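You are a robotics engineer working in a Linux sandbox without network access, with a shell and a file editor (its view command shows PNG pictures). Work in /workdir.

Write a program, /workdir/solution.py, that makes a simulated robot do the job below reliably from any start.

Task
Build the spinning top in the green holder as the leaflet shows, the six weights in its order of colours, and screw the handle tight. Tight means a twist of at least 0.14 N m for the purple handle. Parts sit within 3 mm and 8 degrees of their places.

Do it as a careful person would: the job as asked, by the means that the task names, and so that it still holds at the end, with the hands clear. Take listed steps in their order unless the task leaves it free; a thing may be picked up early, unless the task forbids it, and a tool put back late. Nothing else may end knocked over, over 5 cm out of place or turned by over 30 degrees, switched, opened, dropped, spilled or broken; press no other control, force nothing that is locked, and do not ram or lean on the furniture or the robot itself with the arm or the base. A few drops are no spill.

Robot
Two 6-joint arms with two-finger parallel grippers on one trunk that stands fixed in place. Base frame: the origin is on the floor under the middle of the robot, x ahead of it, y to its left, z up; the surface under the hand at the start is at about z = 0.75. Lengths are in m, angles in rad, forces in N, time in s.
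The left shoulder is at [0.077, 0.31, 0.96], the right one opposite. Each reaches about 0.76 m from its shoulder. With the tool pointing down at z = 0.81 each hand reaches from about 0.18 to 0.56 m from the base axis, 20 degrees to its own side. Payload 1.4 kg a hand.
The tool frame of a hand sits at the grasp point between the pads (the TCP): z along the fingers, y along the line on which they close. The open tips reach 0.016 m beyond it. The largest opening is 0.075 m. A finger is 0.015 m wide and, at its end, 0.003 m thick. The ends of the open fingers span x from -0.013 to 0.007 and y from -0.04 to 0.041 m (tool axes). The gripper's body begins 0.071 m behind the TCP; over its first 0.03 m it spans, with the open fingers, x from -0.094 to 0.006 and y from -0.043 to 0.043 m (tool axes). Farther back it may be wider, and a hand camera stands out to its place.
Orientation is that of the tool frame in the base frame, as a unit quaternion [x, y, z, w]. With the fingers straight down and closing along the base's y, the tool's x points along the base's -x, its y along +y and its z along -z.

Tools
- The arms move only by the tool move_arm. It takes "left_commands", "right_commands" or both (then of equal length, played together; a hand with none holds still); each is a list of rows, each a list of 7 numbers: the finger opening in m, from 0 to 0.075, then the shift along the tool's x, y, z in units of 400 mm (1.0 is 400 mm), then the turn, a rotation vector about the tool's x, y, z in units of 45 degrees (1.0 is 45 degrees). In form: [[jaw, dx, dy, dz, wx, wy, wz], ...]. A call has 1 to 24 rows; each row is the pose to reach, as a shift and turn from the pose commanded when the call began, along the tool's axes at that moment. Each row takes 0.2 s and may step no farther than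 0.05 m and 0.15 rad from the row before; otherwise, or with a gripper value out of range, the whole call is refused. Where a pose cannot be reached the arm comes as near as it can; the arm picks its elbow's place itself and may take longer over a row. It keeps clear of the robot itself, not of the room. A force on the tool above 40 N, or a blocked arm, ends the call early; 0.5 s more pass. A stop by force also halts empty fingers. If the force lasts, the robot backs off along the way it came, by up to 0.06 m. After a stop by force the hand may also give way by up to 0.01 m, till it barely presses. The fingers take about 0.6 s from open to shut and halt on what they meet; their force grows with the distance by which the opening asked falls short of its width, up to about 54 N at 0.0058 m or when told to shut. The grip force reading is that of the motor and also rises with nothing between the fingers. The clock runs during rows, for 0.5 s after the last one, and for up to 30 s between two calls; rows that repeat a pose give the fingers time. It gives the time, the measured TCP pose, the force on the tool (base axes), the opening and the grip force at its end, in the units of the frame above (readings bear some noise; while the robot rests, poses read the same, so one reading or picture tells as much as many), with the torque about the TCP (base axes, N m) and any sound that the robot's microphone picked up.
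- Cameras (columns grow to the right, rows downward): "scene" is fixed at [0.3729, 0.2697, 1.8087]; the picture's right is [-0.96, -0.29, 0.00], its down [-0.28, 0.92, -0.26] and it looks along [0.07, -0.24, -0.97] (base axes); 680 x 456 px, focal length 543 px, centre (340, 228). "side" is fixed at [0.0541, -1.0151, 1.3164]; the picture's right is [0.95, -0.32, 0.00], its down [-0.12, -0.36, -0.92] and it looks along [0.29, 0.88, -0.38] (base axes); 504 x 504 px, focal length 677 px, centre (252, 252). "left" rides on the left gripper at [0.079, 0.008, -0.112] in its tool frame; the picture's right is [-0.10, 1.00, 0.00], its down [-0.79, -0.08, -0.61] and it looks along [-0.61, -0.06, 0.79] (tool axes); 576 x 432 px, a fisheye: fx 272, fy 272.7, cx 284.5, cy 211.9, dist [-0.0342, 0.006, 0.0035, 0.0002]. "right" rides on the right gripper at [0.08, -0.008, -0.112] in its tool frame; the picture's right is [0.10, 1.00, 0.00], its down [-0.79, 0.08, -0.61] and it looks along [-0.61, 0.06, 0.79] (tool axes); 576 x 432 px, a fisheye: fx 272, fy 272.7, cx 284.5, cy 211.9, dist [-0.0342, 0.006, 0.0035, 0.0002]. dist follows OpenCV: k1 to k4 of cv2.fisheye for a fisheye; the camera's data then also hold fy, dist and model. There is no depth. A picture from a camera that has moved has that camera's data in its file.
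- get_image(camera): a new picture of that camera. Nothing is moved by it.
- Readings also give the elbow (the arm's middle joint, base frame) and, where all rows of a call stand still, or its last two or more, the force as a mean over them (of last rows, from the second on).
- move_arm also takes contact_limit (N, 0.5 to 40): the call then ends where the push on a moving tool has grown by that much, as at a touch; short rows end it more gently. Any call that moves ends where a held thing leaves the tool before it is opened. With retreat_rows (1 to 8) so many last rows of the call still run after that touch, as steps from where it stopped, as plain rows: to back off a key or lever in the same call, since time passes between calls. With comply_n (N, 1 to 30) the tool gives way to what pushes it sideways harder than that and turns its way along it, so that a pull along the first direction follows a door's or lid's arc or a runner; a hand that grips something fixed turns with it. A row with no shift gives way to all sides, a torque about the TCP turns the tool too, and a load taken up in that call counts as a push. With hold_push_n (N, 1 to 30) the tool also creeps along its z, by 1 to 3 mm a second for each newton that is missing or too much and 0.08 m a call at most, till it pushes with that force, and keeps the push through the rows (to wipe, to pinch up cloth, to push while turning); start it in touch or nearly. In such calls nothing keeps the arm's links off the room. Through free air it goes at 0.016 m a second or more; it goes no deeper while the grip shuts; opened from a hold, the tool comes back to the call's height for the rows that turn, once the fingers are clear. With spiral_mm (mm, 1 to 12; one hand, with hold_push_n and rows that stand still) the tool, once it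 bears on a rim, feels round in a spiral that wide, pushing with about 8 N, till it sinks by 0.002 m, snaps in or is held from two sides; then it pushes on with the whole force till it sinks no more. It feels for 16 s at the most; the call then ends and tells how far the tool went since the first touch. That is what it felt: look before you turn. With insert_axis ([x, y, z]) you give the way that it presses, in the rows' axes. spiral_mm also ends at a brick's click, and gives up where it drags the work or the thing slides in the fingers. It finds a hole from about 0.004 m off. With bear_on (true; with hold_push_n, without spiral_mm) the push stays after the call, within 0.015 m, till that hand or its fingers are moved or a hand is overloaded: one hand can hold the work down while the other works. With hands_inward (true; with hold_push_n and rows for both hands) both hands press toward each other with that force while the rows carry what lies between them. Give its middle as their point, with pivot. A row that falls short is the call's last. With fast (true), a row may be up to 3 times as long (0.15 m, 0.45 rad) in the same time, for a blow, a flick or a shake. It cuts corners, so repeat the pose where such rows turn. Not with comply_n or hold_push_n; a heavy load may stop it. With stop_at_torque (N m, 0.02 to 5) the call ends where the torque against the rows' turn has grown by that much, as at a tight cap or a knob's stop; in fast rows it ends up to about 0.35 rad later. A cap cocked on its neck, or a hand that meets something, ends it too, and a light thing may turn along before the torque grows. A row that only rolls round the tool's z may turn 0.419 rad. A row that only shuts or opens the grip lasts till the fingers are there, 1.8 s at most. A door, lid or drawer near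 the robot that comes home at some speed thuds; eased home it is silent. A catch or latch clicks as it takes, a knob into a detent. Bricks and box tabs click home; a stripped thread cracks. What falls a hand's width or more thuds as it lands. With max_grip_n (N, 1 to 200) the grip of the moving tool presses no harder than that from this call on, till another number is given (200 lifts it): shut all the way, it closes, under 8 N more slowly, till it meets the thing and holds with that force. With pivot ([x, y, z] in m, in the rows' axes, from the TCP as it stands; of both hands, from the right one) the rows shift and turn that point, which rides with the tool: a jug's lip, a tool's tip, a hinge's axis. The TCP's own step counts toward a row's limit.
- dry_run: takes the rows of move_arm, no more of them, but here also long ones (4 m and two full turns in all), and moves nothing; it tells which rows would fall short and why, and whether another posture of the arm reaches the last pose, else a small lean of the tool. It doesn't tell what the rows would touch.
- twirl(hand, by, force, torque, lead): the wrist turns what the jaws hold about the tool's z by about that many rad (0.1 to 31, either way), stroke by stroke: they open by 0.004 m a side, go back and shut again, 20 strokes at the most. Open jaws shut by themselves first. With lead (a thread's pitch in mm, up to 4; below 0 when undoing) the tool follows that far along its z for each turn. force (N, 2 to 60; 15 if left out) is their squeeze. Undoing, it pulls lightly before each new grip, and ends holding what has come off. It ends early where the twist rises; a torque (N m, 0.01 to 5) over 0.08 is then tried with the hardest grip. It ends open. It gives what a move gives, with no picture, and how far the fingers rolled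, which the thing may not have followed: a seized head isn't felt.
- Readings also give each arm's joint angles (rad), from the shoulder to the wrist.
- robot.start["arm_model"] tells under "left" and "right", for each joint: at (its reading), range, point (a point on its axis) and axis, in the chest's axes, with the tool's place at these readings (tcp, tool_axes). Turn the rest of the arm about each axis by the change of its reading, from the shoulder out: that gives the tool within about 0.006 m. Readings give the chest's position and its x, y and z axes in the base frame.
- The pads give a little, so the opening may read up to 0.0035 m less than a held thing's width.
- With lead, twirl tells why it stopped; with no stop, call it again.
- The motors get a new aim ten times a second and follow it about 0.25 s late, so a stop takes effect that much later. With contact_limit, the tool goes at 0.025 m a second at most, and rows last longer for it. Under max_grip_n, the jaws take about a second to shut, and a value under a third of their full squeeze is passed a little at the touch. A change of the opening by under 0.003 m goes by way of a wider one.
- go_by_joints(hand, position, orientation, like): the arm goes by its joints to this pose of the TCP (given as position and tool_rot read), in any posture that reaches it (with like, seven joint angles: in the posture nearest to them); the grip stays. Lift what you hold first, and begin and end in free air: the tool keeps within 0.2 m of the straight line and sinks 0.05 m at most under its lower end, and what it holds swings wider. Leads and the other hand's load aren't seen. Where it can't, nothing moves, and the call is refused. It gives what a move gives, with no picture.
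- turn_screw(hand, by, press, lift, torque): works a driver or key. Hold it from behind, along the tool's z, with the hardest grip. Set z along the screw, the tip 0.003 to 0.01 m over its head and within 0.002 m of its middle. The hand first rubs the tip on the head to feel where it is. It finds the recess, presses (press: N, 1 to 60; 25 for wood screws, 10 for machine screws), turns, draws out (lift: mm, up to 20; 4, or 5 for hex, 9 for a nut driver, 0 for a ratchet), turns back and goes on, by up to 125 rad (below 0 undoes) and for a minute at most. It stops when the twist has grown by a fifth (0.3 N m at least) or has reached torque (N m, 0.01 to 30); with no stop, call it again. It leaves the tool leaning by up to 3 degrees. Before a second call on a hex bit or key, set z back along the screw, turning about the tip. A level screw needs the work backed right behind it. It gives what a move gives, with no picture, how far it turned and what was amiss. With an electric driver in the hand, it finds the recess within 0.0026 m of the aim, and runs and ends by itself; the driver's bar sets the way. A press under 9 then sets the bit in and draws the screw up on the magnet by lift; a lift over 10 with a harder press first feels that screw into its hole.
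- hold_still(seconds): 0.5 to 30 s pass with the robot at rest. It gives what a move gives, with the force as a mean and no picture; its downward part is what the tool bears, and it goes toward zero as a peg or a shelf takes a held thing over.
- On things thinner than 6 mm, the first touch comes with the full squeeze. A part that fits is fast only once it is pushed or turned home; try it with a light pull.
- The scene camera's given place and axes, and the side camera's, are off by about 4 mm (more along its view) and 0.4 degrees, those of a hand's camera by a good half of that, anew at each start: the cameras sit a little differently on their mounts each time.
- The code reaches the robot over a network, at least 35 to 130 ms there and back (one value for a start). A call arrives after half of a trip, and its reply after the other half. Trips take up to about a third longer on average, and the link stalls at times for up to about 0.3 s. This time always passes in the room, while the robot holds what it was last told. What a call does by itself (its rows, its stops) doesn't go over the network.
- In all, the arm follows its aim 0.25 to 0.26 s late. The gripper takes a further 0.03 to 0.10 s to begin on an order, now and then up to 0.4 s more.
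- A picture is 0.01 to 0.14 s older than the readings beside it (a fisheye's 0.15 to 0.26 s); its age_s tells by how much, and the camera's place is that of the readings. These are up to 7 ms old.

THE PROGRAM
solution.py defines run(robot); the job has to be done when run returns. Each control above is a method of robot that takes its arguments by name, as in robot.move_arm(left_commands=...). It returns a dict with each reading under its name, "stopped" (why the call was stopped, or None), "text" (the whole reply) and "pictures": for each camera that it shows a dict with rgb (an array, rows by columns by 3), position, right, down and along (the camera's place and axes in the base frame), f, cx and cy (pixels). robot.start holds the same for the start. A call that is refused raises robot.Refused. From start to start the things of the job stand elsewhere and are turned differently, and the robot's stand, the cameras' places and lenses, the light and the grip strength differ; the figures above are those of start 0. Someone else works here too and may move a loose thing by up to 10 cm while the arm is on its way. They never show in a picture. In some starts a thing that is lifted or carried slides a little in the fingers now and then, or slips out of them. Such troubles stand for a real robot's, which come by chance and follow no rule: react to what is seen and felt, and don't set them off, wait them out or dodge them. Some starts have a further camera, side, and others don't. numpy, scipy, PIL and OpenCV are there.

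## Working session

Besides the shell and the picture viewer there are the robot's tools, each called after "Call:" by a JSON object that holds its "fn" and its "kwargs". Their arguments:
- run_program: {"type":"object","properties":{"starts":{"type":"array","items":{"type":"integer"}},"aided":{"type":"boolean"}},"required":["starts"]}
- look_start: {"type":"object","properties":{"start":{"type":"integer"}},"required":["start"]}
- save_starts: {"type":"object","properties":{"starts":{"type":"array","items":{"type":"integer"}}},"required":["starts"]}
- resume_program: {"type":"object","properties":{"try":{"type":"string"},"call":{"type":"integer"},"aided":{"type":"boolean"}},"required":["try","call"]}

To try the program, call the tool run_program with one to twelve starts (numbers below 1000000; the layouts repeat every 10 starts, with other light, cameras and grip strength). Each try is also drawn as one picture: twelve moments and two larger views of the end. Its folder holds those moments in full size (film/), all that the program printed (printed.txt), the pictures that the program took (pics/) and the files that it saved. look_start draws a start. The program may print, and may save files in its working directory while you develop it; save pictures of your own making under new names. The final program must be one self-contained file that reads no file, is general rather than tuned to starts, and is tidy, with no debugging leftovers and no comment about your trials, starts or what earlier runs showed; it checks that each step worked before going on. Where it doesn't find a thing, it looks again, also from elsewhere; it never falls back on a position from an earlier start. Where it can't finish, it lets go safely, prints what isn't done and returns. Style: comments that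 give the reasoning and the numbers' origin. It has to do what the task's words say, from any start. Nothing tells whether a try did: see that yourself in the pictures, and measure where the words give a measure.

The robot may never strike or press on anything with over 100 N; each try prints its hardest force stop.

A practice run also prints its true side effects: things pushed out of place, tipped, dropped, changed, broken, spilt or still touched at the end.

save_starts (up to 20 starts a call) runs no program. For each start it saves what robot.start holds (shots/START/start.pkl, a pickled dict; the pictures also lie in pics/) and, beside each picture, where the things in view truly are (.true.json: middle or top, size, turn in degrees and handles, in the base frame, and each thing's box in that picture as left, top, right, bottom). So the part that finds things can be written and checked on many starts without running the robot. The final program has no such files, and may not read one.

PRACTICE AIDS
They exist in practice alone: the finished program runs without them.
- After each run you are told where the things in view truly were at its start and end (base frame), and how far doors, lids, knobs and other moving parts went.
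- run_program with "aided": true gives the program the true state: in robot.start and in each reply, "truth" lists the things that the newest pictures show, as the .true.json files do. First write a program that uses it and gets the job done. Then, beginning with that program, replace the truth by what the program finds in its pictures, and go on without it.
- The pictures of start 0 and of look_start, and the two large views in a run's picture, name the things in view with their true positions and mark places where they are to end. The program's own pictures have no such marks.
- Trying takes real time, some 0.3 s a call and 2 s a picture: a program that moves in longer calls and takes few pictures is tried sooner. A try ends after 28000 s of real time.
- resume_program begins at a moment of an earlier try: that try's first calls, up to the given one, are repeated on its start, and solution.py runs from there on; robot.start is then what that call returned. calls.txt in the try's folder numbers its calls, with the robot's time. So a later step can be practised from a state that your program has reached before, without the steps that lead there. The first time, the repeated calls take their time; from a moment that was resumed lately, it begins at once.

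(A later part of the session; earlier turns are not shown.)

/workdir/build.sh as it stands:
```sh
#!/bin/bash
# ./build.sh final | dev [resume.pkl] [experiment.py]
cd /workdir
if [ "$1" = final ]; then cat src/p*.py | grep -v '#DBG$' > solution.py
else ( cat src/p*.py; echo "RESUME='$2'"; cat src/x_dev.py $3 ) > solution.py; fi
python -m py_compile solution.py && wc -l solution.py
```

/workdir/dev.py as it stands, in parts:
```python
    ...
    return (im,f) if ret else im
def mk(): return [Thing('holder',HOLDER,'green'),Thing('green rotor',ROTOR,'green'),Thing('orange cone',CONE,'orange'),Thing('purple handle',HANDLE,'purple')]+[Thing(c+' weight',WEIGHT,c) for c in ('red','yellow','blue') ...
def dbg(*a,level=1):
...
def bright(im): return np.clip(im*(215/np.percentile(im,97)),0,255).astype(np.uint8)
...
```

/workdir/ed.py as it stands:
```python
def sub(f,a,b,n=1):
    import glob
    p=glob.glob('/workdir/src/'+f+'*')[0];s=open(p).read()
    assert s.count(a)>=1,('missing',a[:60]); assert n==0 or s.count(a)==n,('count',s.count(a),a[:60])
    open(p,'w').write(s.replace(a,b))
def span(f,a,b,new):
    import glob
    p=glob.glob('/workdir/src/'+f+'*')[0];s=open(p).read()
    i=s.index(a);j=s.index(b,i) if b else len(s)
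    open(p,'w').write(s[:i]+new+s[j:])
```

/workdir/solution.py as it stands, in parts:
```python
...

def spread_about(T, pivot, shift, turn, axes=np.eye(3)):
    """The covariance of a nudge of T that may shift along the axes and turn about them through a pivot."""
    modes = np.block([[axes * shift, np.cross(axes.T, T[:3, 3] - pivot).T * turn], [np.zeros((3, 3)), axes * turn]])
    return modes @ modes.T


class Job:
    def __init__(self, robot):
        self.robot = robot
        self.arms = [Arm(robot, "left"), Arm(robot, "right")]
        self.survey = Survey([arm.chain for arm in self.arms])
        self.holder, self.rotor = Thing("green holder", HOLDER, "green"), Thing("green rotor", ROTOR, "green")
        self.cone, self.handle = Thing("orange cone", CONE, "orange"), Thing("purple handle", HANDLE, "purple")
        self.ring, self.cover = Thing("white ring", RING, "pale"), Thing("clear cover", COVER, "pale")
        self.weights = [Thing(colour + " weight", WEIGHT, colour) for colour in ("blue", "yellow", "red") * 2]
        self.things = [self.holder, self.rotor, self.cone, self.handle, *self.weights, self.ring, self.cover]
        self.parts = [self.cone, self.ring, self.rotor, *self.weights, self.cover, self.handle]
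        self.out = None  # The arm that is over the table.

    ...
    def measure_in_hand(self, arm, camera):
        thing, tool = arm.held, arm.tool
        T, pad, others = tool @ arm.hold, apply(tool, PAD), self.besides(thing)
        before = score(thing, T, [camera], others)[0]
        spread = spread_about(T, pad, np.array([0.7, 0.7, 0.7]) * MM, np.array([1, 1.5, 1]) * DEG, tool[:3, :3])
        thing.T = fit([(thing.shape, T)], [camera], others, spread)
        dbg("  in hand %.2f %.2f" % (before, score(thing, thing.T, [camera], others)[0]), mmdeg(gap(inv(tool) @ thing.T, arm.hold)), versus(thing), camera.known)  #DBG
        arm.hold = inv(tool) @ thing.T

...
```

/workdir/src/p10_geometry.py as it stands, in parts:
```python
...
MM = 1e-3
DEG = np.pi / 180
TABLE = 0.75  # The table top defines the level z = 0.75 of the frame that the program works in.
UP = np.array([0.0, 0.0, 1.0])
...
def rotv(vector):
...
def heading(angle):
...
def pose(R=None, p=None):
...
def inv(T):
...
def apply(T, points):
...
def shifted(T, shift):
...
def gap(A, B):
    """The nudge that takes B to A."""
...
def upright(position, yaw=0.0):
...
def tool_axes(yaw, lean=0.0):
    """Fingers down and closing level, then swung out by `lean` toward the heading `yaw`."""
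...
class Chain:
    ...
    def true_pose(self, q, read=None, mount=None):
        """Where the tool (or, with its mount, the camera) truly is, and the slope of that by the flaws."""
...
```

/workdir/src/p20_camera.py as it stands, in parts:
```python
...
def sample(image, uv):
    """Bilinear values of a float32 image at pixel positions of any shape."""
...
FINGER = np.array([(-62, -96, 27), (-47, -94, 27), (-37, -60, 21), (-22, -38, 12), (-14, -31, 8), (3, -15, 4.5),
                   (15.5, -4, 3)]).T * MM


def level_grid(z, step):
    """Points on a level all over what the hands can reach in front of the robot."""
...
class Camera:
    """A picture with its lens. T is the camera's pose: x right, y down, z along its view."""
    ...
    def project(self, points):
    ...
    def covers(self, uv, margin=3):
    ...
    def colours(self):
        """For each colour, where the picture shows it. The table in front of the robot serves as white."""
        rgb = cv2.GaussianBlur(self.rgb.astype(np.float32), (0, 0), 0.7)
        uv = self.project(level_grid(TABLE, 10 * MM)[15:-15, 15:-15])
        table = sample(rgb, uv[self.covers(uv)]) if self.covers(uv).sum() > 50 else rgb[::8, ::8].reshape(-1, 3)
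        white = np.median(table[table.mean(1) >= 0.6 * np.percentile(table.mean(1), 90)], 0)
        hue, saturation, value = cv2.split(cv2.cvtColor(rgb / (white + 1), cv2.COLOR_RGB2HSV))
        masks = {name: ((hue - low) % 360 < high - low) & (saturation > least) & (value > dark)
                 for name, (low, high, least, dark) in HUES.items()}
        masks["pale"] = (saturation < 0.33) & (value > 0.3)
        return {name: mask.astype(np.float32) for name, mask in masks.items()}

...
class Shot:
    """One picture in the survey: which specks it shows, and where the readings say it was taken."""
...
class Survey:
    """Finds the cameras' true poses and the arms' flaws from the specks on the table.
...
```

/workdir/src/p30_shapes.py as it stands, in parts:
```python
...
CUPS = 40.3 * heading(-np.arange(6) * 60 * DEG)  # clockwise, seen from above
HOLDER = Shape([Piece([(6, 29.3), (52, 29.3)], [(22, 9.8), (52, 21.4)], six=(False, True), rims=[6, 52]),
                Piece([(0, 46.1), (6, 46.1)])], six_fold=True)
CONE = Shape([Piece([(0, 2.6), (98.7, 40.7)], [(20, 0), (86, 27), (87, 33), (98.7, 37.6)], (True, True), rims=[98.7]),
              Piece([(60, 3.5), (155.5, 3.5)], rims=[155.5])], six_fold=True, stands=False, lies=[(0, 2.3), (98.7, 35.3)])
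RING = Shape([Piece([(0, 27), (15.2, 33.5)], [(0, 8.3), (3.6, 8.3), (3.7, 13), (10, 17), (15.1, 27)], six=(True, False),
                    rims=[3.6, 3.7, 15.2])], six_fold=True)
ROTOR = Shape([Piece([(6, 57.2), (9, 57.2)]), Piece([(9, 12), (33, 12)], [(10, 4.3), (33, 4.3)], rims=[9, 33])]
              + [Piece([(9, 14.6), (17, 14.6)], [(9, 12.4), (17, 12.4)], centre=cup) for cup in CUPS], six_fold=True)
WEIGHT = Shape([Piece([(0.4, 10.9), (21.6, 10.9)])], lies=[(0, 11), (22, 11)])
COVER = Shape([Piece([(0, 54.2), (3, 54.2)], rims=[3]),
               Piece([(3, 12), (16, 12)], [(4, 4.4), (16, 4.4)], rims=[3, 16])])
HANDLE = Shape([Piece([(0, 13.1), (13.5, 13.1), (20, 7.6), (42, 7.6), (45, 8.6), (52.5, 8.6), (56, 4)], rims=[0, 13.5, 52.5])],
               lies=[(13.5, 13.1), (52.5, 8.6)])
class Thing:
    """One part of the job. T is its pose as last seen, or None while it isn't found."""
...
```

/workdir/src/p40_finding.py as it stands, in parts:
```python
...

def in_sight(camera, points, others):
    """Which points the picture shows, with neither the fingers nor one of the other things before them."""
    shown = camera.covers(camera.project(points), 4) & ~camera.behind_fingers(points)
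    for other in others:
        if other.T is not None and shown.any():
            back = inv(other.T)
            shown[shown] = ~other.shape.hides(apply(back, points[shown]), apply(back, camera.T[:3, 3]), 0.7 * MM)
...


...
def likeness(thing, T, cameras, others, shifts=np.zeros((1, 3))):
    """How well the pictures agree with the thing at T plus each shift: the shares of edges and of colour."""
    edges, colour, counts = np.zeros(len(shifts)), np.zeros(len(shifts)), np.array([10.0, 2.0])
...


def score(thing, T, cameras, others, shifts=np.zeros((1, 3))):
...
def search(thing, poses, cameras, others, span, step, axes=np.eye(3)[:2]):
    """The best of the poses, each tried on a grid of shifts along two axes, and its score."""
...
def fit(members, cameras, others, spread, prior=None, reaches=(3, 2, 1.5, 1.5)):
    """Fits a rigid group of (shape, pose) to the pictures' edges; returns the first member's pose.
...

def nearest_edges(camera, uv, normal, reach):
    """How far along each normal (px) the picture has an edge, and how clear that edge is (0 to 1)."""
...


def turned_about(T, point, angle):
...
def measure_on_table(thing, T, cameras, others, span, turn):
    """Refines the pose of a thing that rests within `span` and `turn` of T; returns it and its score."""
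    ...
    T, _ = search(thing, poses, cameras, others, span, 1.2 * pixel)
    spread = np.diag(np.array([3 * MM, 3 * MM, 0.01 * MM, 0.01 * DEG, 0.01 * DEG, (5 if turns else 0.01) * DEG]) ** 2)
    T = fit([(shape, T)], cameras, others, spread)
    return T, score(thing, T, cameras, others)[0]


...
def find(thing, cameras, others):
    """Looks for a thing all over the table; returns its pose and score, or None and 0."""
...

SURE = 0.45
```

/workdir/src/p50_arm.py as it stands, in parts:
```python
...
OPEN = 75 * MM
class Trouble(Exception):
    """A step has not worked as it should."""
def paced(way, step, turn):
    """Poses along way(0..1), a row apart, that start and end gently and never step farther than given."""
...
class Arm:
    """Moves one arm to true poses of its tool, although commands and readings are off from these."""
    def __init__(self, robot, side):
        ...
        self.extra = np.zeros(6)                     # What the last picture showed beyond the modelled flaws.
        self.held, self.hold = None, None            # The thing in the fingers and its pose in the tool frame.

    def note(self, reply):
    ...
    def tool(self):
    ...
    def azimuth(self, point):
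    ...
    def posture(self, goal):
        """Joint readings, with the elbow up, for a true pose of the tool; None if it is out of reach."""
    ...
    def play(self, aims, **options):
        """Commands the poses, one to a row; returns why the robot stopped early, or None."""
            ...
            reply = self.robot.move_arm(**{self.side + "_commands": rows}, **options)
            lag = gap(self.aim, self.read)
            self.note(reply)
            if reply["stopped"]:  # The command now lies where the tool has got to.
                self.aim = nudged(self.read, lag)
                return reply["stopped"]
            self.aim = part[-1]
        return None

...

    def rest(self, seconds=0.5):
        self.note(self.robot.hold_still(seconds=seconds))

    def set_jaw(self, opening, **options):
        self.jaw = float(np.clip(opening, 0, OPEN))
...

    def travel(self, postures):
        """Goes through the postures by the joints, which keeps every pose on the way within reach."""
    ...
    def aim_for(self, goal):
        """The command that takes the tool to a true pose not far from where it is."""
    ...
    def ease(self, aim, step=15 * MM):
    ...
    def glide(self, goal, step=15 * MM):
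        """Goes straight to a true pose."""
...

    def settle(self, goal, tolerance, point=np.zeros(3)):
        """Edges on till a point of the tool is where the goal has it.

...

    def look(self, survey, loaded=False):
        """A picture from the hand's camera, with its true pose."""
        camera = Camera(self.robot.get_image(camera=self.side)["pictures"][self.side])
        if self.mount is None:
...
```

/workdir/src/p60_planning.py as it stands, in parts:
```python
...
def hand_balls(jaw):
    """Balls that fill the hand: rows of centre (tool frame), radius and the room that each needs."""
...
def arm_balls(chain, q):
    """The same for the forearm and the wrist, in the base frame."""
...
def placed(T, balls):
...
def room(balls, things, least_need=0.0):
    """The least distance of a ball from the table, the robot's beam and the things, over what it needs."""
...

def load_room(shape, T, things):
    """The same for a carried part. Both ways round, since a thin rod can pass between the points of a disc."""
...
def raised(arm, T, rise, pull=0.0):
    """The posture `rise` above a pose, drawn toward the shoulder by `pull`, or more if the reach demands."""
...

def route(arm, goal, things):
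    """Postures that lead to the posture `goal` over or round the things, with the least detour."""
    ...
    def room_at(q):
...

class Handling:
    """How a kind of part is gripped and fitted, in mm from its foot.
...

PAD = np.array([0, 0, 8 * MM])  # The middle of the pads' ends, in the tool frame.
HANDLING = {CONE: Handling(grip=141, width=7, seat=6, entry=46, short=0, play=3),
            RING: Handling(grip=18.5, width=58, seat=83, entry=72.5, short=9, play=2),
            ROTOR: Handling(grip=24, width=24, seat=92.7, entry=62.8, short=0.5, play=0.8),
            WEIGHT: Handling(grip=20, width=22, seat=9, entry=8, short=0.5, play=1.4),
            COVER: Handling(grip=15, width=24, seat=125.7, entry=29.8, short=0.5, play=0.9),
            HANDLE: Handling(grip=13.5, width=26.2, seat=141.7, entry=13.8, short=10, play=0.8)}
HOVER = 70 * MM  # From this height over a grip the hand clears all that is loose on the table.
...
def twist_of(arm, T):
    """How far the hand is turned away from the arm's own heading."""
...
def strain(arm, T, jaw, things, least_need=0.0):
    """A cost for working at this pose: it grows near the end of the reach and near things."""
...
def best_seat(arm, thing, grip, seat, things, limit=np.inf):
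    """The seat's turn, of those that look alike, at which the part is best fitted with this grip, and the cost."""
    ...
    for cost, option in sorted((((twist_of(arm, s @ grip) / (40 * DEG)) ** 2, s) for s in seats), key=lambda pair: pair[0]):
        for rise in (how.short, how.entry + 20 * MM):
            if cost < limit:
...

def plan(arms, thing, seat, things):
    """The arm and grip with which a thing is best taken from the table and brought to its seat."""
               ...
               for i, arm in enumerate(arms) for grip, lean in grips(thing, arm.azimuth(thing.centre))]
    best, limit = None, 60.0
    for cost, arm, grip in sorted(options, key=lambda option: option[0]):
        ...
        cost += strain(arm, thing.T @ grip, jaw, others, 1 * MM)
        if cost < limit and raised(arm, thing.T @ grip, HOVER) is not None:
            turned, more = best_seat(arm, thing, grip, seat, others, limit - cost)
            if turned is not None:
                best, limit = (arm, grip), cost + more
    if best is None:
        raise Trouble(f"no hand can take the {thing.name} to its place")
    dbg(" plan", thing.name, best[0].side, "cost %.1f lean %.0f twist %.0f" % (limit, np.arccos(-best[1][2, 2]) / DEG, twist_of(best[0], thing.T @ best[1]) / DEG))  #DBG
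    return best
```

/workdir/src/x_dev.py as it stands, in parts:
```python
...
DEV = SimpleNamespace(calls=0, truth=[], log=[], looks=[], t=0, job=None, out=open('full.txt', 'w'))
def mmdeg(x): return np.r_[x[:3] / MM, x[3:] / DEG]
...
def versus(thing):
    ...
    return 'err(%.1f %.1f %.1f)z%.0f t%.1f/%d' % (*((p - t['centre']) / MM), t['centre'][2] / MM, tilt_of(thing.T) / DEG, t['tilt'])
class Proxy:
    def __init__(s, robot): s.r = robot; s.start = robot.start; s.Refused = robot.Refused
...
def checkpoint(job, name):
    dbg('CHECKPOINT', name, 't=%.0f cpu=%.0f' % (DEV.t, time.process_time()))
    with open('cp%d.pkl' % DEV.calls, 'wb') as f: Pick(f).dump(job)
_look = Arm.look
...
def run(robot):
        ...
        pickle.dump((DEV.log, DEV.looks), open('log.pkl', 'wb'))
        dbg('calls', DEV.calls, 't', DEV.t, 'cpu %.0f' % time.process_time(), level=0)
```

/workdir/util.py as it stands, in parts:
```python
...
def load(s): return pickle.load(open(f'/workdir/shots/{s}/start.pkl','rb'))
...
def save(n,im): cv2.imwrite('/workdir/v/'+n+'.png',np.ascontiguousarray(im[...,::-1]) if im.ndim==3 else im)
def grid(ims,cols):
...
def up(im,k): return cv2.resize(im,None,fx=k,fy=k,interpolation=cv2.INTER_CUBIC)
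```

```bash
cd /workdir
python - <<'E'
from ed import *
sub('p20','''        masks["pale"] = (saturation < 0.33) & (value > 0.3)
''','''        masks.update(pale=(saturation < 0.33) & (value > 0.3), dark=value < 0.4)
''')
sub('p40','\n\nSURE = 0.45\n','')
sub('p40','def in_sight','''# Scores: a part that is there gets 0.4 to 0.8, a place where it is not gets less than 0.2.
SURE, LIKELY = 0.45, 0.27


def in_sight''')
sub('p40','''def nearest_edges''','''def spread_about(T, pivot, shift, turn, axes=np.eye(3)):
    """The covariance of a nudge of T that shifts (mm) along the axes and turns (degrees) about a pivot."""
    shift, turn = np.multiply(shift, MM), np.multiply(turn, DEG)
    modes = np.block([[axes * shift, np.cross(axes.T, T[:3, 3] - pivot).T * turn], [np.zeros((3, 3)), axes * turn]])
    return modes @ modes.T + 1e-12 * np.eye(6)


def nearest_edges''')
span('p40','    spread = np.diag(np.array([3 * MM','    return T, score','''    T = fit([(shape, T)], cameras, others, spread_about(T, centre, [3, 3, 0], [0, 0, 5 * turns]))
''')
s=open('src/p40_finding.py').read().rstrip()+'''


def measure_in_fingers(thing, T, tool, camera, others):
    """The pose and score of a held thing that was last at T. It may have slid down and swung between the pads."""
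    pad, axes = apply(tool, PAD), tool[:3, :3]

    def refined(guess):
        guess = fit([(thing.shape, guess)], [camera], others, spread_about(guess, pad, 0.8, [1, 2, 1], axes))
        return guess, score(thing, guess, [camera], others)[0]

    best, quality = refined(T)
    swings = np.arange(-88, 89, 4) if thing.shape is CONE else np.arange(-30, 31, 6)
    for drops, swings in (([0, 5], [0]), (range(0, 26, 5), swings)):
        poses = [shifted(pose(rotv(swing * DEG * axes[:, 1]), pad) @ shifted(T, -pad), -drop * MM * UP)
                 for drop in drops for swing in swings]
        other, better = refined(refined(search(thing, poses, [camera], others, 4 * MM, 0.7 * MM, camera.T[:3, :2].T)[0])[0])
        if better > quality + 0.04:
            best, quality = other, better
        if quality > 0.36:
            break
    return best, quality


def colour_rings(camera):
    """Each ring of six coloured dots round a purple one that the picture shows, as colours in clockwise order.

    That is how the leaflet draws the top from above. From any side, opposite dots lie opposite,
    and each dot is the sum of its two neighbours.
    """
    spots = {colour: cv2.connectedComponentsWithStats(camera.colours[colour].astype(np.uint8))[2:]
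             for colour in ("purple", "blue", "yellow", "red")}
    spots = {colour: centres[1:][(stats[1:, 4] >= 4) & (stats[1:, 4] < 900)] for colour, (stats, centres) in spots.items()}
    middles = spots.pop("purple")
    names, dots = np.repeat(list(spots), [len(each) for each in spots.values()]), np.vstack(list(spots.values()))
    for middle in middles if len(dots) >= 6 else ():
        six = np.argsort(np.linalg.norm(dots - middle, axis=1))[:6]
        six = six[np.argsort(np.arctan2(*(dots[six] - middle).T[::-1]))]
        ring = dots[six] - middle
        flaw = np.linalg.norm(np.roll(ring, 1, 0) + np.roll(ring, -1, 0) - ring, axis=1).max()
        green = sample(camera.colours["green"], middle + (ring + np.roll(ring, 1, 0)) / 3).mean()
        if flaw < 0.3 * np.linalg.norm(ring, axis=1).min() and green > 0.5 and sorted(names[six]) == sorted(list(spots) * 2):
            yield min(tuple(np.roll(names[six], k).tolist()) for k in range(6))


'''
open('src/p40_finding.py','w').write(s)
sub('p60','''PAD = np.array([0, 0, 8 * MM])  # The middle of the pads' ends, in the tool frame.
''','')
sub('p20','''                   (15.5, -4, 3)]).T * MM
''','''                   (15.5, -4, 3)]).T * MM
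PAD = np.array([0, 0, 8 * MM])  # The middle of the pads' ends, in the tool frame.
''')
# arm
span('p50','            lag = gap(self.aim, self.read)\n','            self.aim = part[-1]','''            self.note(reply)
            self.resting = False
            if reply["stopped"] or "out of reach" in reply["text"]:
                self.aim = self.read.copy()  # The command now lies where the tool has got to.
                return reply["stopped"] or "the arm fell short of a pose"
''')
span('p50','    def rest(','    def set_jaw','''    def rest(self):
        """Lets swinging die down: a picture is up to 0.26 s old, and the force reads true only at rest."""
        if not self.resting:
            self.note(self.robot.hold_still(seconds=0.5))
            self.resting = True

    def grips(self):
        """Whether the fingers stand at the held thing's width; the pads give by up to 3.5 mm."""
        return self.held is not None and -4 * MM < self.width - HANDLING[self.held.shape].width < 1.5 * MM

''')
sub('p50','''        self.held, self.hold = None, None  ''','''        self.resting = True
        self.held, self.hold = None, None  ''')
sub('p50','''        camera = Camera(self.robot.get_image(camera=self.side)''','''        self.rest()
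        camera = Camera(self.robot.get_image(camera=self.side)''')
sub('p50','''    def settle''','''    def shift(self, way, step=15 * MM):
        self.glide(shifted(self.tool, way), step)

    def settle''')
# planning
sub('p60','def load_room','''class Clutter:
    """The trays on the table, from the dark areas in a picture from above. They count as 50 mm high."""

    STEP = 4 * MM

    def __init__(self, camera, things):
        self.T, self.shape, self.middle, self.reach, self.skin = np.eye(4), self, np.zeros(3), np.inf, np.zeros((1, 3))
        self.grid = level_grid(TABLE, self.STEP)
        dark = np.linalg.norm(self.grid[..., :2], axis=2) > 0.32  # Nearer, it is the robot's foot on the floor.
        for z in (20 * MM, 50 * MM):
            uv = camera.project(self.grid + z * UP)
            dark &= camera.covers(uv) & (sample(camera.colours["dark"], uv) > 0.5)
        for thing in things:
            if thing.T is not None:
                dark &= np.linalg.norm((self.grid - thing.centre)[..., :2], axis=2) > thing.shape.reach + 5 * MM
        dark = cv2.morphologyEx(dark.astype(np.uint8), cv2.MORPH_CLOSE, np.ones((5, 5)))
        _, labels, stats, _ = cv2.connectedComponentsWithStats(dark)
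        dark[stats[labels, 4] * self.STEP ** 2 < 0.06 ** 2] = 0  # Small ones are the parts' shadows.
        self.away = np.minimum(cv2.distanceTransform(1 - dark, cv2.DIST_L2, 3), 1000) * np.float32(self.STEP)

    def distance(self, points):
        return np.maximum(sample(self.away, (points - self.grid[0, 0])[:, :2] / self.STEP), points[:, 2] - TABLE - 50 * MM)


def load_room''')
span('p60','def route','class Handling','''def room_at(arm, q, things):
    """The room that a travelling arm has in a posture. Its load may slide down in the fingers on the way."""
    T = arm.chain.true_pose(q)[0]
    hand = hand_balls(round(max(arm.jaw, arm.width), 3))
    least = room(np.vstack([placed(T, hand), arm_balls(arm.chain, q)]), things, 6 * MM)
    for slide in (0, 10 * MM) if arm.held else ():
        least = min(least, load_room(arm.held.shape, shifted(T @ arm.hold, -slide * UP), things))
    return least


def route(arm, goal, things):
    """Postures that lead to the posture `goal` over or round the things, with the least detour."""
    if goal is None:
        raise Trouble("a pose is out of reach")
    tight = [(q, room_at(arm, q, things) - 0.3) for q in (arm.q, goal)]

    def apart(a, b):  # Roughly in steps of 10 mm at the hand.
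        return np.abs((b - a) * [1, 1, 1, 0.5, 0.4, 0.3]).max() / 0.025

    def lack_along(postures, too_much):
        """The most room that is lacking on the way. Near a tight end, less room will do."""
        on_way = np.vstack([np.linspace(a, b, 2 + int(apart(a, b))) for a, b in zip([arm.q] + postures, postures)])
        lack = 0.0
        for q in np.random.default_rng(0).permutation(on_way):
            lack = max(lack, min(2.6, *(there + 0.2 * apart(q, end) for end, there in tight)) - room_at(arm, q, things))
            if lack > too_much:
                break
        return lack

    def above(q, rise, pull=0.0):
        return raised(arm, arm.chain.true_pose(q)[0], rise, pull) if rise else q

    rises = (0, 0.03, 0.07, 0.12, 0.18)
    starts, ends = ({rise: above(q, rise) for rise in rises} for q in (arm.q, goal))
    best, least = None, 2.2
    for first, last, *arch in sorted(((a, b, *arch) for a in rises for b in rises
                                      for arch in ((0, 0), (0.04, 0), (0.1, 0), (0.04, 0.12))), key=sum):
        if starts[first] is None or ends[last] is None:
            continue
        middle = above((starts[first] + ends[last]) / 2, *arch)
        way = [q for q, rise in ((starts[first], first), (middle, arch[0]), (ends[last], last)) if rise and q is not None]
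        lack = lack_along(way + [goal], least - 0.1)
        if lack <= least - 0.1:
            best, least = way + [goal], lack
        if least <= 0.1:
            break
    dbg("   route", first, last, arch, "lack %.1f" % least, level=2 if least <= 0.1 else 1)  #DBG
    if best is None:
        raise Trouble("there is no free way for the arm")
    return best


''')
sub('p60','entry=13.8, short=10,','entry=13.8, short=8,')
sub('p60','for rise in (how.short, how.entry + 20 * MM):','for rise in (how.short, how.entry + 10 * MM):')
sub('p60','''        if cost < limit and raised(arm, thing.T @ grip, HOVER) is not None:
''','''        over = raised(arm, thing.T @ grip, HOVER) if cost < limit else None
        if over is not None:
            way = arm.chain.true_pose(over)[0][:3, 3] - (thing.T @ grip)[:3, 3]
            least = min(room(placed(shifted(thing.T @ grip, share * way), hand_balls(jaw)), others, 1 * MM) for share in (0.3, 0.6, 1, 1.5))
            cost += (3 - least) ** 2 + 20 * (least < 1) + 100 * (least < 0.3)
''')
E
cat > src/p70_job.py <<'E'
# ---------------------------------------------------------------- the job

# Where a hand looks from: x, y (to its own side), z, its twist and its lean in degrees. The first
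# poses differ in every joint, so that the arm's flaws can be told apart; the others look farther afield.
SURVEY = [(0.36, 0.16, 0.96, 0, 0), (0.40, 0.08, 0.93, -15, -4), (0.52, 0.20, 0.92, 20, 17),
          (0.56, 0.06, 0.90, -10, 30), (0.40, 0.00, 0.90, 70, 8), (0.38, 0.20, 0.89, -70, -18)]
ELSEWHERE = [(0.28, 0.12, 0.93, 0, -15), (0.42, 0.32, 0.95, 0, 5), (0.60, 0.22, 0.94, -30, 30), (0.47, -0.06, 0.94, 20, 28)]
# Where a part is tried next if it has not gone in, in mm along and across the camera's view.
# A single picture is least sure along its view.
HOPS = np.array([(0, 0), (0, 0), (1.5, 0), (-1.5, 0), (0, 1.5), (0, -1.5), (3, 0), (-3, 0)]) * MM
TIGHT = 0.3  # N m as read: the 0.14 asked, and the 0.1 or less that friction adds, with some to spare.


class Job:
    def __init__(self, robot):
        self.robot = robot
        self.arms = [Arm(robot, "left"), Arm(robot, "right")]
        self.survey = Survey([arm.chain for arm in self.arms])
        self.holder, self.rotor = Thing("green holder", HOLDER, "green"), Thing("green rotor", ROTOR, "green")
        self.cone, self.handle = Thing("orange cone", CONE, "orange"), Thing("purple handle", HANDLE, "purple")
        self.ring, self.cover = Thing("white ring", RING, "pale"), Thing("clear cover", COVER, "pale")
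        self.weights = [Thing(colour + " weight", WEIGHT, colour) for colour in ("blue", "yellow", "red") * 2]
        self.things = [self.holder, self.rotor, self.cone, self.handle, *self.weights, self.ring, self.cover]
        self.clutter = []
        self.out = None  # The arm that is over the table.
        self.tight = False

    @property
    def parts(self):
        """In the leaflet's order."""
        return [self.cone, self.ring, self.rotor, *self.weights, self.cover, self.handle]

    def besides(self, *things):
        return [thing for thing in self.things if thing not in things]

    def obstacles(self, thing):
        return self.besides(thing) + self.clutter

    def seat(self, thing):
        """Where a part belongs, going by the parts under it as last seen."""
        carrier, aside = self.holder if thing is self.cone else self.cone, 0
        if thing in self.weights:
            carrier, aside = self.rotor, CUPS[self.weights.index(thing)] * MM
        base = carrier.T if carrier.built_in or carrier is self.holder else self.seat(carrier)
        return base @ pose(p=aside + HANDLING[thing.shape].seat * UP)

    # ------------------------------------------------------------ getting about

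    def park(self, arm):
        """Folds an arm up beside the work, out of the other's way and of the scene camera's."""
        arm.travel(route(arm, np.array([-0.6, 0.0, 1.75, 1.2, np.pi / 2, 0]), self.obstacles(arm.held)))
        self.out = None

    def go(self, arm, posture):
        if self.out not in (None, arm):
            self.park(self.out)
        self.out = arm
        arm.travel(route(arm, posture, self.obstacles(arm.held)))

    def look_from(self, arm, place, twist, lean):
        """A picture with the tool at that place, or as much higher as the things demand."""
        T = pose(tool_axes(arm.azimuth(place) + twist * DEG * arm.sign, lean * DEG), place)
        postures = (raised(arm, T, rise) for rise in np.arange(0, 0.2, 0.02))
        self.go(arm, next((q for q in postures if q is not None and room_at(arm, q, self.obstacles(None)) > 2.9), None))
        return arm.look(self.survey)

    # ------------------------------------------------------------ looking

    def look_around(self, poses):
        views = [self.look_from(arm, np.array([x, y * arm.sign, z]), twist, lean)
                 for arm in sorted(self.arms, key=lambda arm: arm is not self.out) for x, y, z, twist, lean in poses]
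        self.park(self.out)
        views.append(Camera(self.robot.get_image(camera="scene")["pictures"]["scene"]))
        self.survey.add(Shot(views[-1]))
        return views

    def find_things(self):
        """Finds all that is loose, and looks again from elsewhere if something is missing; returns the pictures."""
        views = []
        for poses in (SURVEY, ELSEWHERE):
            views += self.look_around(poses)
            loose = [thing for thing in self.things if not thing.built_in and (thing.T is None or thing is not self.holder)]
            for thing in loose:
                thing.T = None
            for thing in loose:
                T, quality = find(thing, views, self.besides(thing))
                thing.T = T if quality > LIKELY else None
                dbg("found", thing.name, "%.2f" % quality, versus(thing), level=1 if quality < 0.5 else 2)  #DBG
            if all(thing.T is not None for thing in loose):
                break
        if not self.clutter:
            self.clutter = [Clutter(views[-1], self.things)]
        return views

    def read_leaflet(self, views):
        """Sorts the weights as the leaflet's view from above has them."""
        rings = [ring for view in views for ring in colour_rings(view)]
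        if not rings:
            rings = [ring for view in self.look_around(ELSEWHERE) for ring in colour_rings(view)]
        dbg("leaflet", len(rings), set(rings))  #DBG
        if not rings:
            raise Trouble("the leaflet's order of colours cannot be read")
        left = list(self.weights)
        self.weights = [left.pop([weight.colour for weight in left].index(colour)) for colour in max(rings, key=rings.count)]

    def check_on_table(self, thing, camera, span):
        """Measures a loose thing anew. Someone may have moved it, and then the plan no longer holds."""
        others = self.besides(thing)
        T, quality = measure_on_table(thing, thing.T, [camera], others, span, 8 * DEG)
        dbg("  on table %.2f" % quality, (T - thing.T)[:2, 3] / MM, camera.known, level=1 if quality < SURE else 2)  #DBG
        if quality < SURE:
            elsewhere, better = find(thing, [camera], others)
            if better > max(quality + 0.1, SURE) or quality < LIKELY:
                thing.T = elsewhere if better > SURE else None
                raise Trouble(f"the {thing.name} is not where it was")
        thing.T = T

    def check_neighbours(self, thing, camera):
        for other in self.besides(thing, self.holder):
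            if other.built_in or other.T is None or np.linalg.norm(other.centre - thing.centre) > 0.15:
                continue
            rest = self.besides(other)
            if (in_sight(camera, apply(other.T, other.shape.skin), rest).mean() > 0.9
                    and search(other, [other.T], [camera], rest, 6 * MM, 1 * MM)[1] < 0.12):
                self.check_on_table(other, camera, 10 * MM)

    def measure_load(self, arm, camera):
        thing = arm.held
        T, quality = measure_in_fingers(thing, arm.tool @ arm.hold, arm.tool, camera, self.besides(thing))
        change = mmdeg(gap(inv(arm.tool) @ T, arm.hold))  #DBG
        thing.T, arm.hold = T, inv(arm.tool) @ T
        dbg("  in hand %.2f" % quality, change, versus(thing), camera.known, level=1 if quality < 0.36 or np.abs(change).max() > 3 or camera.known < 5 else 2)  #DBG
        if not arm.grips() or quality < 0.15:
            raise Trouble(f"the {thing.name} is not in the fingers as it was")

    def measure_top(self, cameras):
        """Measures anew what is built so far: the cone rocks in its socket, and the rotor on the cone."""
        built = [thing for thing in self.parts if thing.built_in]
        groups = [(built, [0.5, 0.5, 0.3], [0.5, 0.5, 1.5])] if built else [([self.holder], [0.7, 0.7, 0], [0, 0, 1.5])]
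        if self.rotor.built_in and not self.cover.built_in:
            groups.append((built[2:], [0.3, 0.3, 0.1], [0.3, 0.3, 1.5]))
        for group, shift, turn in groups:
            T = group[0].T
            spread = spread_about(T, apply(T, 30 * MM * UP), shift, turn)
            change = fit([(thing.shape, thing.T) for thing in group], cameras, self.besides(*group), spread, reaches=(4, 3, 2, 1.5)) @ inv(T)
            for thing in group:
                thing.T = change @ thing.T
            dbg("  top", mmdeg(gap(group[0].T, T)), versus(group[0]), level=2)  #DBG

    def seated(self, thing, T, cameras):
        """Whether the pictures show the thing at T, to within its play; if so, it counts as built in."""
        others = self.besides(thing)
        seen = fit([(thing.shape, T)], cameras, others, spread_about(T, apply(T, thing.shape.centre), [0.8, 0.8, 0.4], [1, 1, 3]), reaches=(4, 3, 2, 1.5))
        quality, off = score(thing, seen, cameras, others)[0], gap(seen, T)
        thing.built_in = quality > 0.2 and np.linalg.norm(off[:3]) < 3 * MM and np.linalg.norm(off[3:]) < 8 * DEG
        thing.T = seen if thing.built_in else None
        dbg("SEATED" if thing.built_in else "NOT SEATED", thing.name, "%.2f" % quality, mmdeg(off), versus(thing))  #DBG
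        return thing.built_in

    def look_at_top(self):
        """Pictures of what is built, from both arms' sides."""
        views, axis = [], self.holder.T[:3, 3]
        for arm in sorted(self.arms, key=lambda arm: arm is not self.out):
            arm.jaw = OPEN
            views.append(self.look_from(arm, axis + 0.19 * UP - 0.06 * heading(arm.azimuth(axis)), 0, 32))
        self.measure_top(views)
        return views

    def find_again(self, thing):
        """Looks for a part that has gone astray: it may just as well have fallen into its place."""
        views, T = self.look_at_top(), self.seat(thing)
        if thing.shape.six_fold:
            T = search(thing, [T @ upright([0, 0, 0], turn * DEG) for turn in (-6, -3, 0, 3, 6)], views, self.besides(thing), 0, MM)[0]
        if not self.seated(thing, T @ pose(p=HANDLING[HANDLE].short * UP) if thing is self.handle else T, views):
            self.find_things()
        if thing.T is None:
            raise Trouble(f"the {thing.name} is nowhere to be seen")

    # ------------------------------------------------------------ taking and placing

    def take(self, arm, thing, grip):
        arm.jaw = min(HANDLING[thing.shape].width + 16 * MM, OPEN)
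        self.go(arm, raised(arm, thing.T @ grip, HOVER))
        camera = arm.look(self.survey)
        self.check_on_table(thing, camera, 10 * MM)
        self.check_neighbours(thing, camera)
        for rise in (24 * MM, 0):  # At 24 mm the tips are still just over the part.
            arm.glide(shifted(thing.T @ grip, rise * UP))
            self.check_on_table(thing, arm.look(self.survey), 4 * MM)
        arm.settle(thing.T @ grip, 1 * MM, PAD)
        arm.set_jaw(0, max_grip_n=200)
        arm.held, arm.hold = thing, inv(arm.tool) @ thing.T
        if not arm.grips():
            raise Trouble(f"the fingers have not got the {thing.name}")
        arm.shift(30 * MM * UP)
        self.measure_load(arm, arm.look(self.survey))

    def let_go(self, arm):
        if arm.held:
            arm.set_jaw(HANDLING[arm.held.shape].width + 9 * MM)
        arm.held = None

    @staticmethod
    def lower(arm, seat, height):
        """Lowers the load along the seat's axis to that height over it; returns whether it got there.

        The arm gives by 0.7 mm for each newton, so 4 mm of lag means that the part bears on something.
        """
        def over():
            return (inv(seat) @ arm.tool @ arm.hold)[2, 3] - height

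        level = over()
        while level > 0:
            step = min(level, 14 * MM)
            arm.shift(-step * seat[:3, 2], 6 * MM)
            level -= step
            dbg("   lower lag %.1f" % ((over() - level) / MM), arm.force, level=2)  #DBG
            if over() - level > 4 * MM:
                return False
        return True

    def fit_in(self, arm):
        thing = arm.held
        how = HANDLING[thing.shape]
        turned = best_seat(arm, thing, inv(arm.hold), self.seat(thing), self.besides(thing))[0]
        if turned is None:
            raise Trouble(f"the {thing.name} cannot be fitted as it is held")
        turn = inv(self.seat(thing)) @ turned

        def goal(rise, aside=0):
            return shifted(self.seat(thing) @ turn @ pose(p=rise * UP) @ inv(arm.hold), aside)

        def measure():
            camera = arm.look(self.survey)
            self.measure_load(arm, camera)
            self.measure_top([camera])

        self.go(arm, raised(arm, goal(how.entry), 25 * MM))
        measure()
        arm.glide(goal(how.entry + 5 * MM))
        for along, across in HOPS:
            measure()
            aside = along * np.cross(arm.tool[:3, 1], UP) + across * arm.tool[:3, 1]
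            arm.settle(goal(how.entry + 3 * MM, aside), 0.7 * how.play, arm.hold[:3, 3])
            above = arm.aim
            if self.lower(arm, self.seat(thing), how.entry - 7 * MM) and self.lower(arm, self.seat(thing), how.short):
                break
            dbg("  BLOCKED", thing.name, (inv(self.seat(thing)) @ arm.tool @ arm.hold)[:3, 3] / MM, arm.force)  #DBG
            arm.ease(above)
        else:
            raise Trouble(f"the {thing.name} does not go in")
        T = self.seat(thing) @ turn
        if thing is self.handle:  # It slides on as far as the thread, which takes it with a light push and a first turn.
            arm.shift(-2 * MM * UP)
            self.turn_handle(arm, -25 * DEG)
            T = T @ pose(p=how.short * UP)
        self.let_go(arm)
        thing.T = T
        views = [arm.look(self.survey)]
        arm.shift(min(how.entry + 25 * MM, 70 * MM) * UP)
        if not self.seated(thing, T, views + [arm.look(self.survey)]):
            raise Trouble(f"the {thing.name} is not seen in its place")

    def free_spots(self, thing):
        """Clear places on the table, well away from the holder, the best first."""
        radius = thing.shape.reach
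        spots = level_grid(TABLE, 15 * MM).reshape(-1, 3)
        # Between specks that were seen often there is surely table.
        hull = cv2.convexHull(self.survey.places[self.survey.sightings > 2, :2].astype(np.float32))
        free = np.array([cv2.pointPolygonTest(hull, (x, y), True) + 15 * MM for x, y, _ in spots])
        for other in self.obstacles(thing):
            if other.T is not None:
                free = np.minimum(free, other.distance(spots) if other in self.clutter else
                                  np.linalg.norm((spots - apply(other.T, other.shape.middle))[:, :2], axis=1) - other.shape.reach)
        free = np.minimum(free, np.linalg.norm(spots - self.holder.T[:3, 3], axis=1) - 0.11) - radius
        reach = np.min([np.abs(np.linalg.norm((spots - arm.chain.point[0])[:, :2], axis=1) - 0.4) for arm in self.arms], 0)
        cost = np.linalg.norm(spots - thing.centre, axis=1) + reach - 3 * np.minimum(free, 45 * MM)
        return [upright(spots[i]) for i in np.argsort(cost) if free[i] > 20 * MM][:60:6]

    def put_down(self, arm, spots):
        thing = arm.held
        for spot in spots:
            spot = best_seat(arm, thing, inv(arm.hold), spot, self.obstacles(thing))[0]
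            if spot is not None:
                break
        else:
            raise Trouble(f"there is no place to put the {thing.name} down")
        self.go(arm, raised(arm, spot @ inv(arm.hold), 30 * MM))
        self.measure_load(arm, arm.look(self.survey))
        arm.glide(shifted(spot @ inv(arm.hold), 8 * MM * UP))
        self.lower(arm, spot, -0.5 * MM)
        self.let_go(arm)
        thing.T = spot
        arm.shift(HOVER * UP)
        self.check_on_table(thing, arm.look(self.survey), 10 * MM)

    def by_turns(self):
        return sorted(self.arms, key=lambda arm: arm is not self.out)

    def ease_of(self, thing):
        """The cost of taking a part when its turn comes, with all before it built in."""
        earlier = self.parts[:self.parts.index(thing)]
        then = [SimpleNamespace(shape=part.shape, T=self.seat(part)) for part in earlier] + self.besides(*earlier)
        return plan(self.arms, thing, self.seat(thing), then + self.clutter, 8)[2]

    def set_aside(self, thing):
        """Moves a part to where the hand can still get at it once the top has grown."""
        now = thing.T
        for spot in self.free_spots(thing):
            thing.T = spot
            good = self.ease_of(thing) < 5
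            thing.T = now
            arm, grip, _ = plan(self.by_turns(), thing, spot, self.obstacles(None)) if good else (None, None, None)
            if arm:
                dbg("ASIDE", thing.name, now[:2, 3] / MM, spot[:2, 3] / MM)  #DBG
                self.take(arm, thing, grip)
                return self.put_down(arm, [spot])

    def make_room(self, thing):
        if thing.T is None:
            self.find_things()
        if thing.T is not None and np.linalg.norm((thing.centre - self.holder.centre)[:2]) < 0.16 and self.ease_of(thing) >= 8:
            self.set_aside(thing)

    def add(self, thing):
        if not (self.out and self.out.held):
            if thing.T is None:
                self.find_again(thing)
            if thing.built_in:
                return
            arm, grip, cost = plan(self.by_turns(), thing, self.seat(thing), self.obstacles(None))
            if arm is None and thing is not self.cone:
                self.set_aside(thing)
                arm, grip, cost = plan(self.by_turns(), thing, self.seat(thing), self.things)
            if arm is None:
                raise Trouble(f"no hand can take the {thing.name} to its place")
            dbg(" plan", thing.name, arm.side, "cost %.1f lean %.0f twist %.0f" % (cost, np.arccos(-grip[2, 2]) / DEG, twist_of(arm, thing.T @ grip) / DEG), level=1 if cost > 5 else 2)  #DBG
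            self.take(arm, thing, grip)
        self.fit_in(self.out)

    # ------------------------------------------------------------ screwing

    def turn_handle(self, arm, angle, step=0.13, **options):
        """Swings the leaning hand about the rod; with its fingers straight down it would not reach this far."""
        T, axis = arm.tool, self.seat(self.handle)[:3, 3]
        sink = 1.25 * MM * angle / (2 * np.pi) * UP  # The thread's pitch, as seen from the handle's sinking.
        return arm.play(paced(lambda share: arm.aim_for(shifted(turned_about(T, axis, share * angle), share * sink)), 30 * MM, step), **options)

    def handle_grip(self, arm, twist, lean):
        R = tool_axes(arm.azimuth(self.handle.T[:3, 3]) + twist, lean)
        return pose(R, apply(self.handle.T, HANDLING[HANDLE].grip * UP) - R @ PAD)

    def widest_stroke(self):
        """The arm and lean that can turn the handle farthest, and half of that turn."""
        for half in np.array([65, 55, 45, 35, 25]) * DEG:
            for arm in self.by_turns():
                for lean in np.array([26, 32, 38, 20, 45]) * DEG:
                    if all(strain(arm, self.handle_grip(arm, twist, lean), 35 * MM, self.besides(self.handle)) < 4 for twist in (half, -half, 0)):
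                        return arm, lean, half
        raise Trouble("no hand can turn the handle")

    def twist_on(self, arm):
        """The torque about the rod with which the handle resists being turned clockwise."""
        arm.rest()
        return (arm.torque + np.cross(arm.tool[:3, 3] - self.handle.T[:3, 3], arm.force))[2]

    def measure_handle(self, camera):
        """Measures the handle on the rod; returns the gap between it and the cover."""
        handle, others = self.handle, self.besides(self.handle)
        self.measure_top([camera])
        seat = self.seat(handle)
        T, _ = search(handle, [seat @ pose(p=gap * MM * UP) for gap in np.arange(0, 10, 0.7)], [camera], others, 1 * MM, 0.5 * MM, np.outer([1, 0], camera.T[:3, 0]))
        handle.T = fit([(HANDLE, T)], [camera], others, spread_about(T, T[:3, 3], [0.3, 0.3, 2], 1))
        quality = score(handle, handle.T, [camera], others)[0]
        if quality < LIKELY:
            handle.T, handle.built_in = None, False
            raise Trouble("the handle is not on the rod")
        return (inv(seat) @ handle.T)[2, 3]

    def screw(self):
        if not self.handle.built_in:
            self.add(self.handle)
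        arm, lean, half = self.widest_stroke()
        arm.jaw = HANDLING[HANDLE].width + 12 * MM
        self.go(arm, raised(arm, self.handle_grip(arm, half, lean), 0.06))
        self.measure_handle(arm.look(self.survey))
        arm.glide(self.handle_grip(arm, half, lean))
        for _ in range(int(9 * np.pi / half)):  # The thread has some six turns.
            space = self.measure_handle(arm.look(self.survey))
            arm.settle(self.handle_grip(arm, half, lean), 0.9 * MM, PAD)
            # At 25 N the fingers slip round the handle before they can do the thread any harm.
            arm.set_jaw(0, max_grip_n=25)
            start = twist_of(arm, arm.tool)
            stopped = self.turn_handle(arm, -2 * half, **({"stop_at_torque": 0.2} if space < 3.5 * MM else {}))
            twist = self.twist_on(arm)
            dbg("  stroke gap %.1f twist %.2f" % (space / MM, twist), arm.force, bool(stopped), handle_truth(), level=1 if space < 2.5 * MM else 2)  #DBG
            if space < 3.5 * MM and (stopped or twist > 0.14):
                self.tight = self.tighten(arm, 2 * half + 10 * DEG - (start - twist_of(arm, arm.tool)))
            arm.set_jaw(HANDLING[HANDLE].width + 12 * MM)
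            if self.tight:
                arm.glide(self.handle_grip(arm, twist_of(arm, arm.tool), lean))
                return arm.shift(0.06 * UP - 0.02 * heading(arm.azimuth(self.handle.centre) + twist_of(arm, arm.tool)))
            self.turn_handle(arm, half - twist_of(arm, arm.tool))
        raise Trouble("the handle does not get tight")

    def tighten(self, arm, turn_left):
        """With the full grip, turns on by small steps till the twist holds at rest; returns whether it did."""
        arm.set_jaw(0, max_grip_n=200)
        held = 0
        while held < 2 and turn_left > 0:
            twist = self.twist_on(arm)
            dbg("   tighten %.2f" % twist, arm.force)  #DBG
            held = held + 1 if twist > TIGHT else 0
            step = np.clip((TIGHT + 0.05 - twist) * 20, 0.5, 6) * DEG
            self.turn_handle(arm, -step)
            turn_left -= step
        return held == 2

    # ------------------------------------------------------------ the whole

    def back_off(self):
        """After trouble: frees the hand of what it no longer holds well, and lifts it clear."""
        arm = self.out
        if arm is None:
            return
        arm.rest()
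        if arm.held and not arm.grips():
            arm.held.T = None
            self.let_go(arm)
        elif not arm.held and arm.jaw < arm.width:
            arm.set_jaw(arm.width + 12 * MM)
        rise = max(TABLE + 0.1 - arm.tool[2, 3], 30 * MM)
        clear = raised(arm, arm.tool, rise)
        if clear is not None:
            arm.travel([clear])

    def persist(self, step, *arguments):
        """Tries a step again after trouble, five times in all."""
        for attempt in range(5):
            try:
                if attempt:
                    self.back_off()
                return step(*arguments)
            except Trouble as trouble:
                print(f"Trouble: {trouble}.")
                dbg("TROUBLE", trouble)  #DBG
                last = trouble
        raise last

    def build(self):
        if self.holder.T is None:
            self.park(self.arms[1])
            self.read_leaflet(self.find_things())
            checkpoint(self, "surveyed")  #DBG
        for thing in self.parts[1:]:
            if not self.cone.built_in:
                self.persist(self.make_room, thing)
        for thing in self.parts:
            if not thing.built_in:
                checkpoint(self, thing.name)  #DBG
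                self.persist(self.add, thing)
        checkpoint(self, "screw")  #DBG
        self.persist(self.screw)
        self.park(self.out)


def run(robot):
    Job(robot).build()
E
python - <<'E'
from ed import *
sub('p60','def plan(arms, thing, seat, things):','def plan(arms, thing, seat, things, limit=60.0):')
sub('p60','''best, limit = None, 60.0''','''best = None, None''')
span('p60','''    if best is None:
        raise Trouble(f"no hand''',None,'''    return *best, limit


''')
sub('x_dev','''class Proxy''','''def handle_truth():
    d = {t['name']: t for t in DEV.truth}
    return (d['purple handle']['centre'][2], d['purple handle']['yaw'] - d['orange cone']['yaw']) if 'purple handle' in d and 'orange cone' in d else ''
class Proxy''')
sub('x_dev',"time.process_time()))\n    with open","time.process_time()), level=2)\n    with open")
sub('x_dev',"'cpu %.0f' % time.process_time(), level=0)","'cpu %.0f' % time.process_time(), 'tight', job.tight, level=0)")
E
./build.sh dev; python - <<'E'
from dev import *
ims=[];n=[]
for s in range(40):
    st=load(s);r=[len(x) if all(y==('blue','yellow','red')*2 for y in x) else x for x in [list(colour_rings(Camera(st['pictures'][c]))) for c in ('scene','side','left','right')]];n.append(''.join(map(str,r)))
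    if s in (0,3,12,18,25,29,31,36):
        c=Camera(st['pictures']['scene']);C=Clutter(c,[]);im=bright(sample(c.rgb.astype(np.float32),c.project(C.grid+.05*UP)));im[C.away==0,0]=200;ims.append(up(im,1.5))
print(n);save('a',grid(ims,4))
for s in (0,3,7,9):
    V,T,st=views(s);r=[y for c in V for y in colour_rings(c)];print(len(V),len(r),set(r))
E
```

```text
1772 solution.py
['0000', '0000', '0000', '0000', '0000', '0100', '0000', '0000', '0000', '0000', '0000', '0000', '0000', '0000', '0000', '0000', '0000', '0000', '0000', '0000', '0000', '0000', '0000', '0000', '0000', '1000', '0000', '0000', '0000', '0000', '0000', '0000', '0000', '0000', '0000', '0000', '0000', '0000', '0000', '0000']
70 0 set()
57 0 set()
57 6 {('blue', 'yellow', 'red', 'blue', 'yellow', 'red')}
57 0 set()
```

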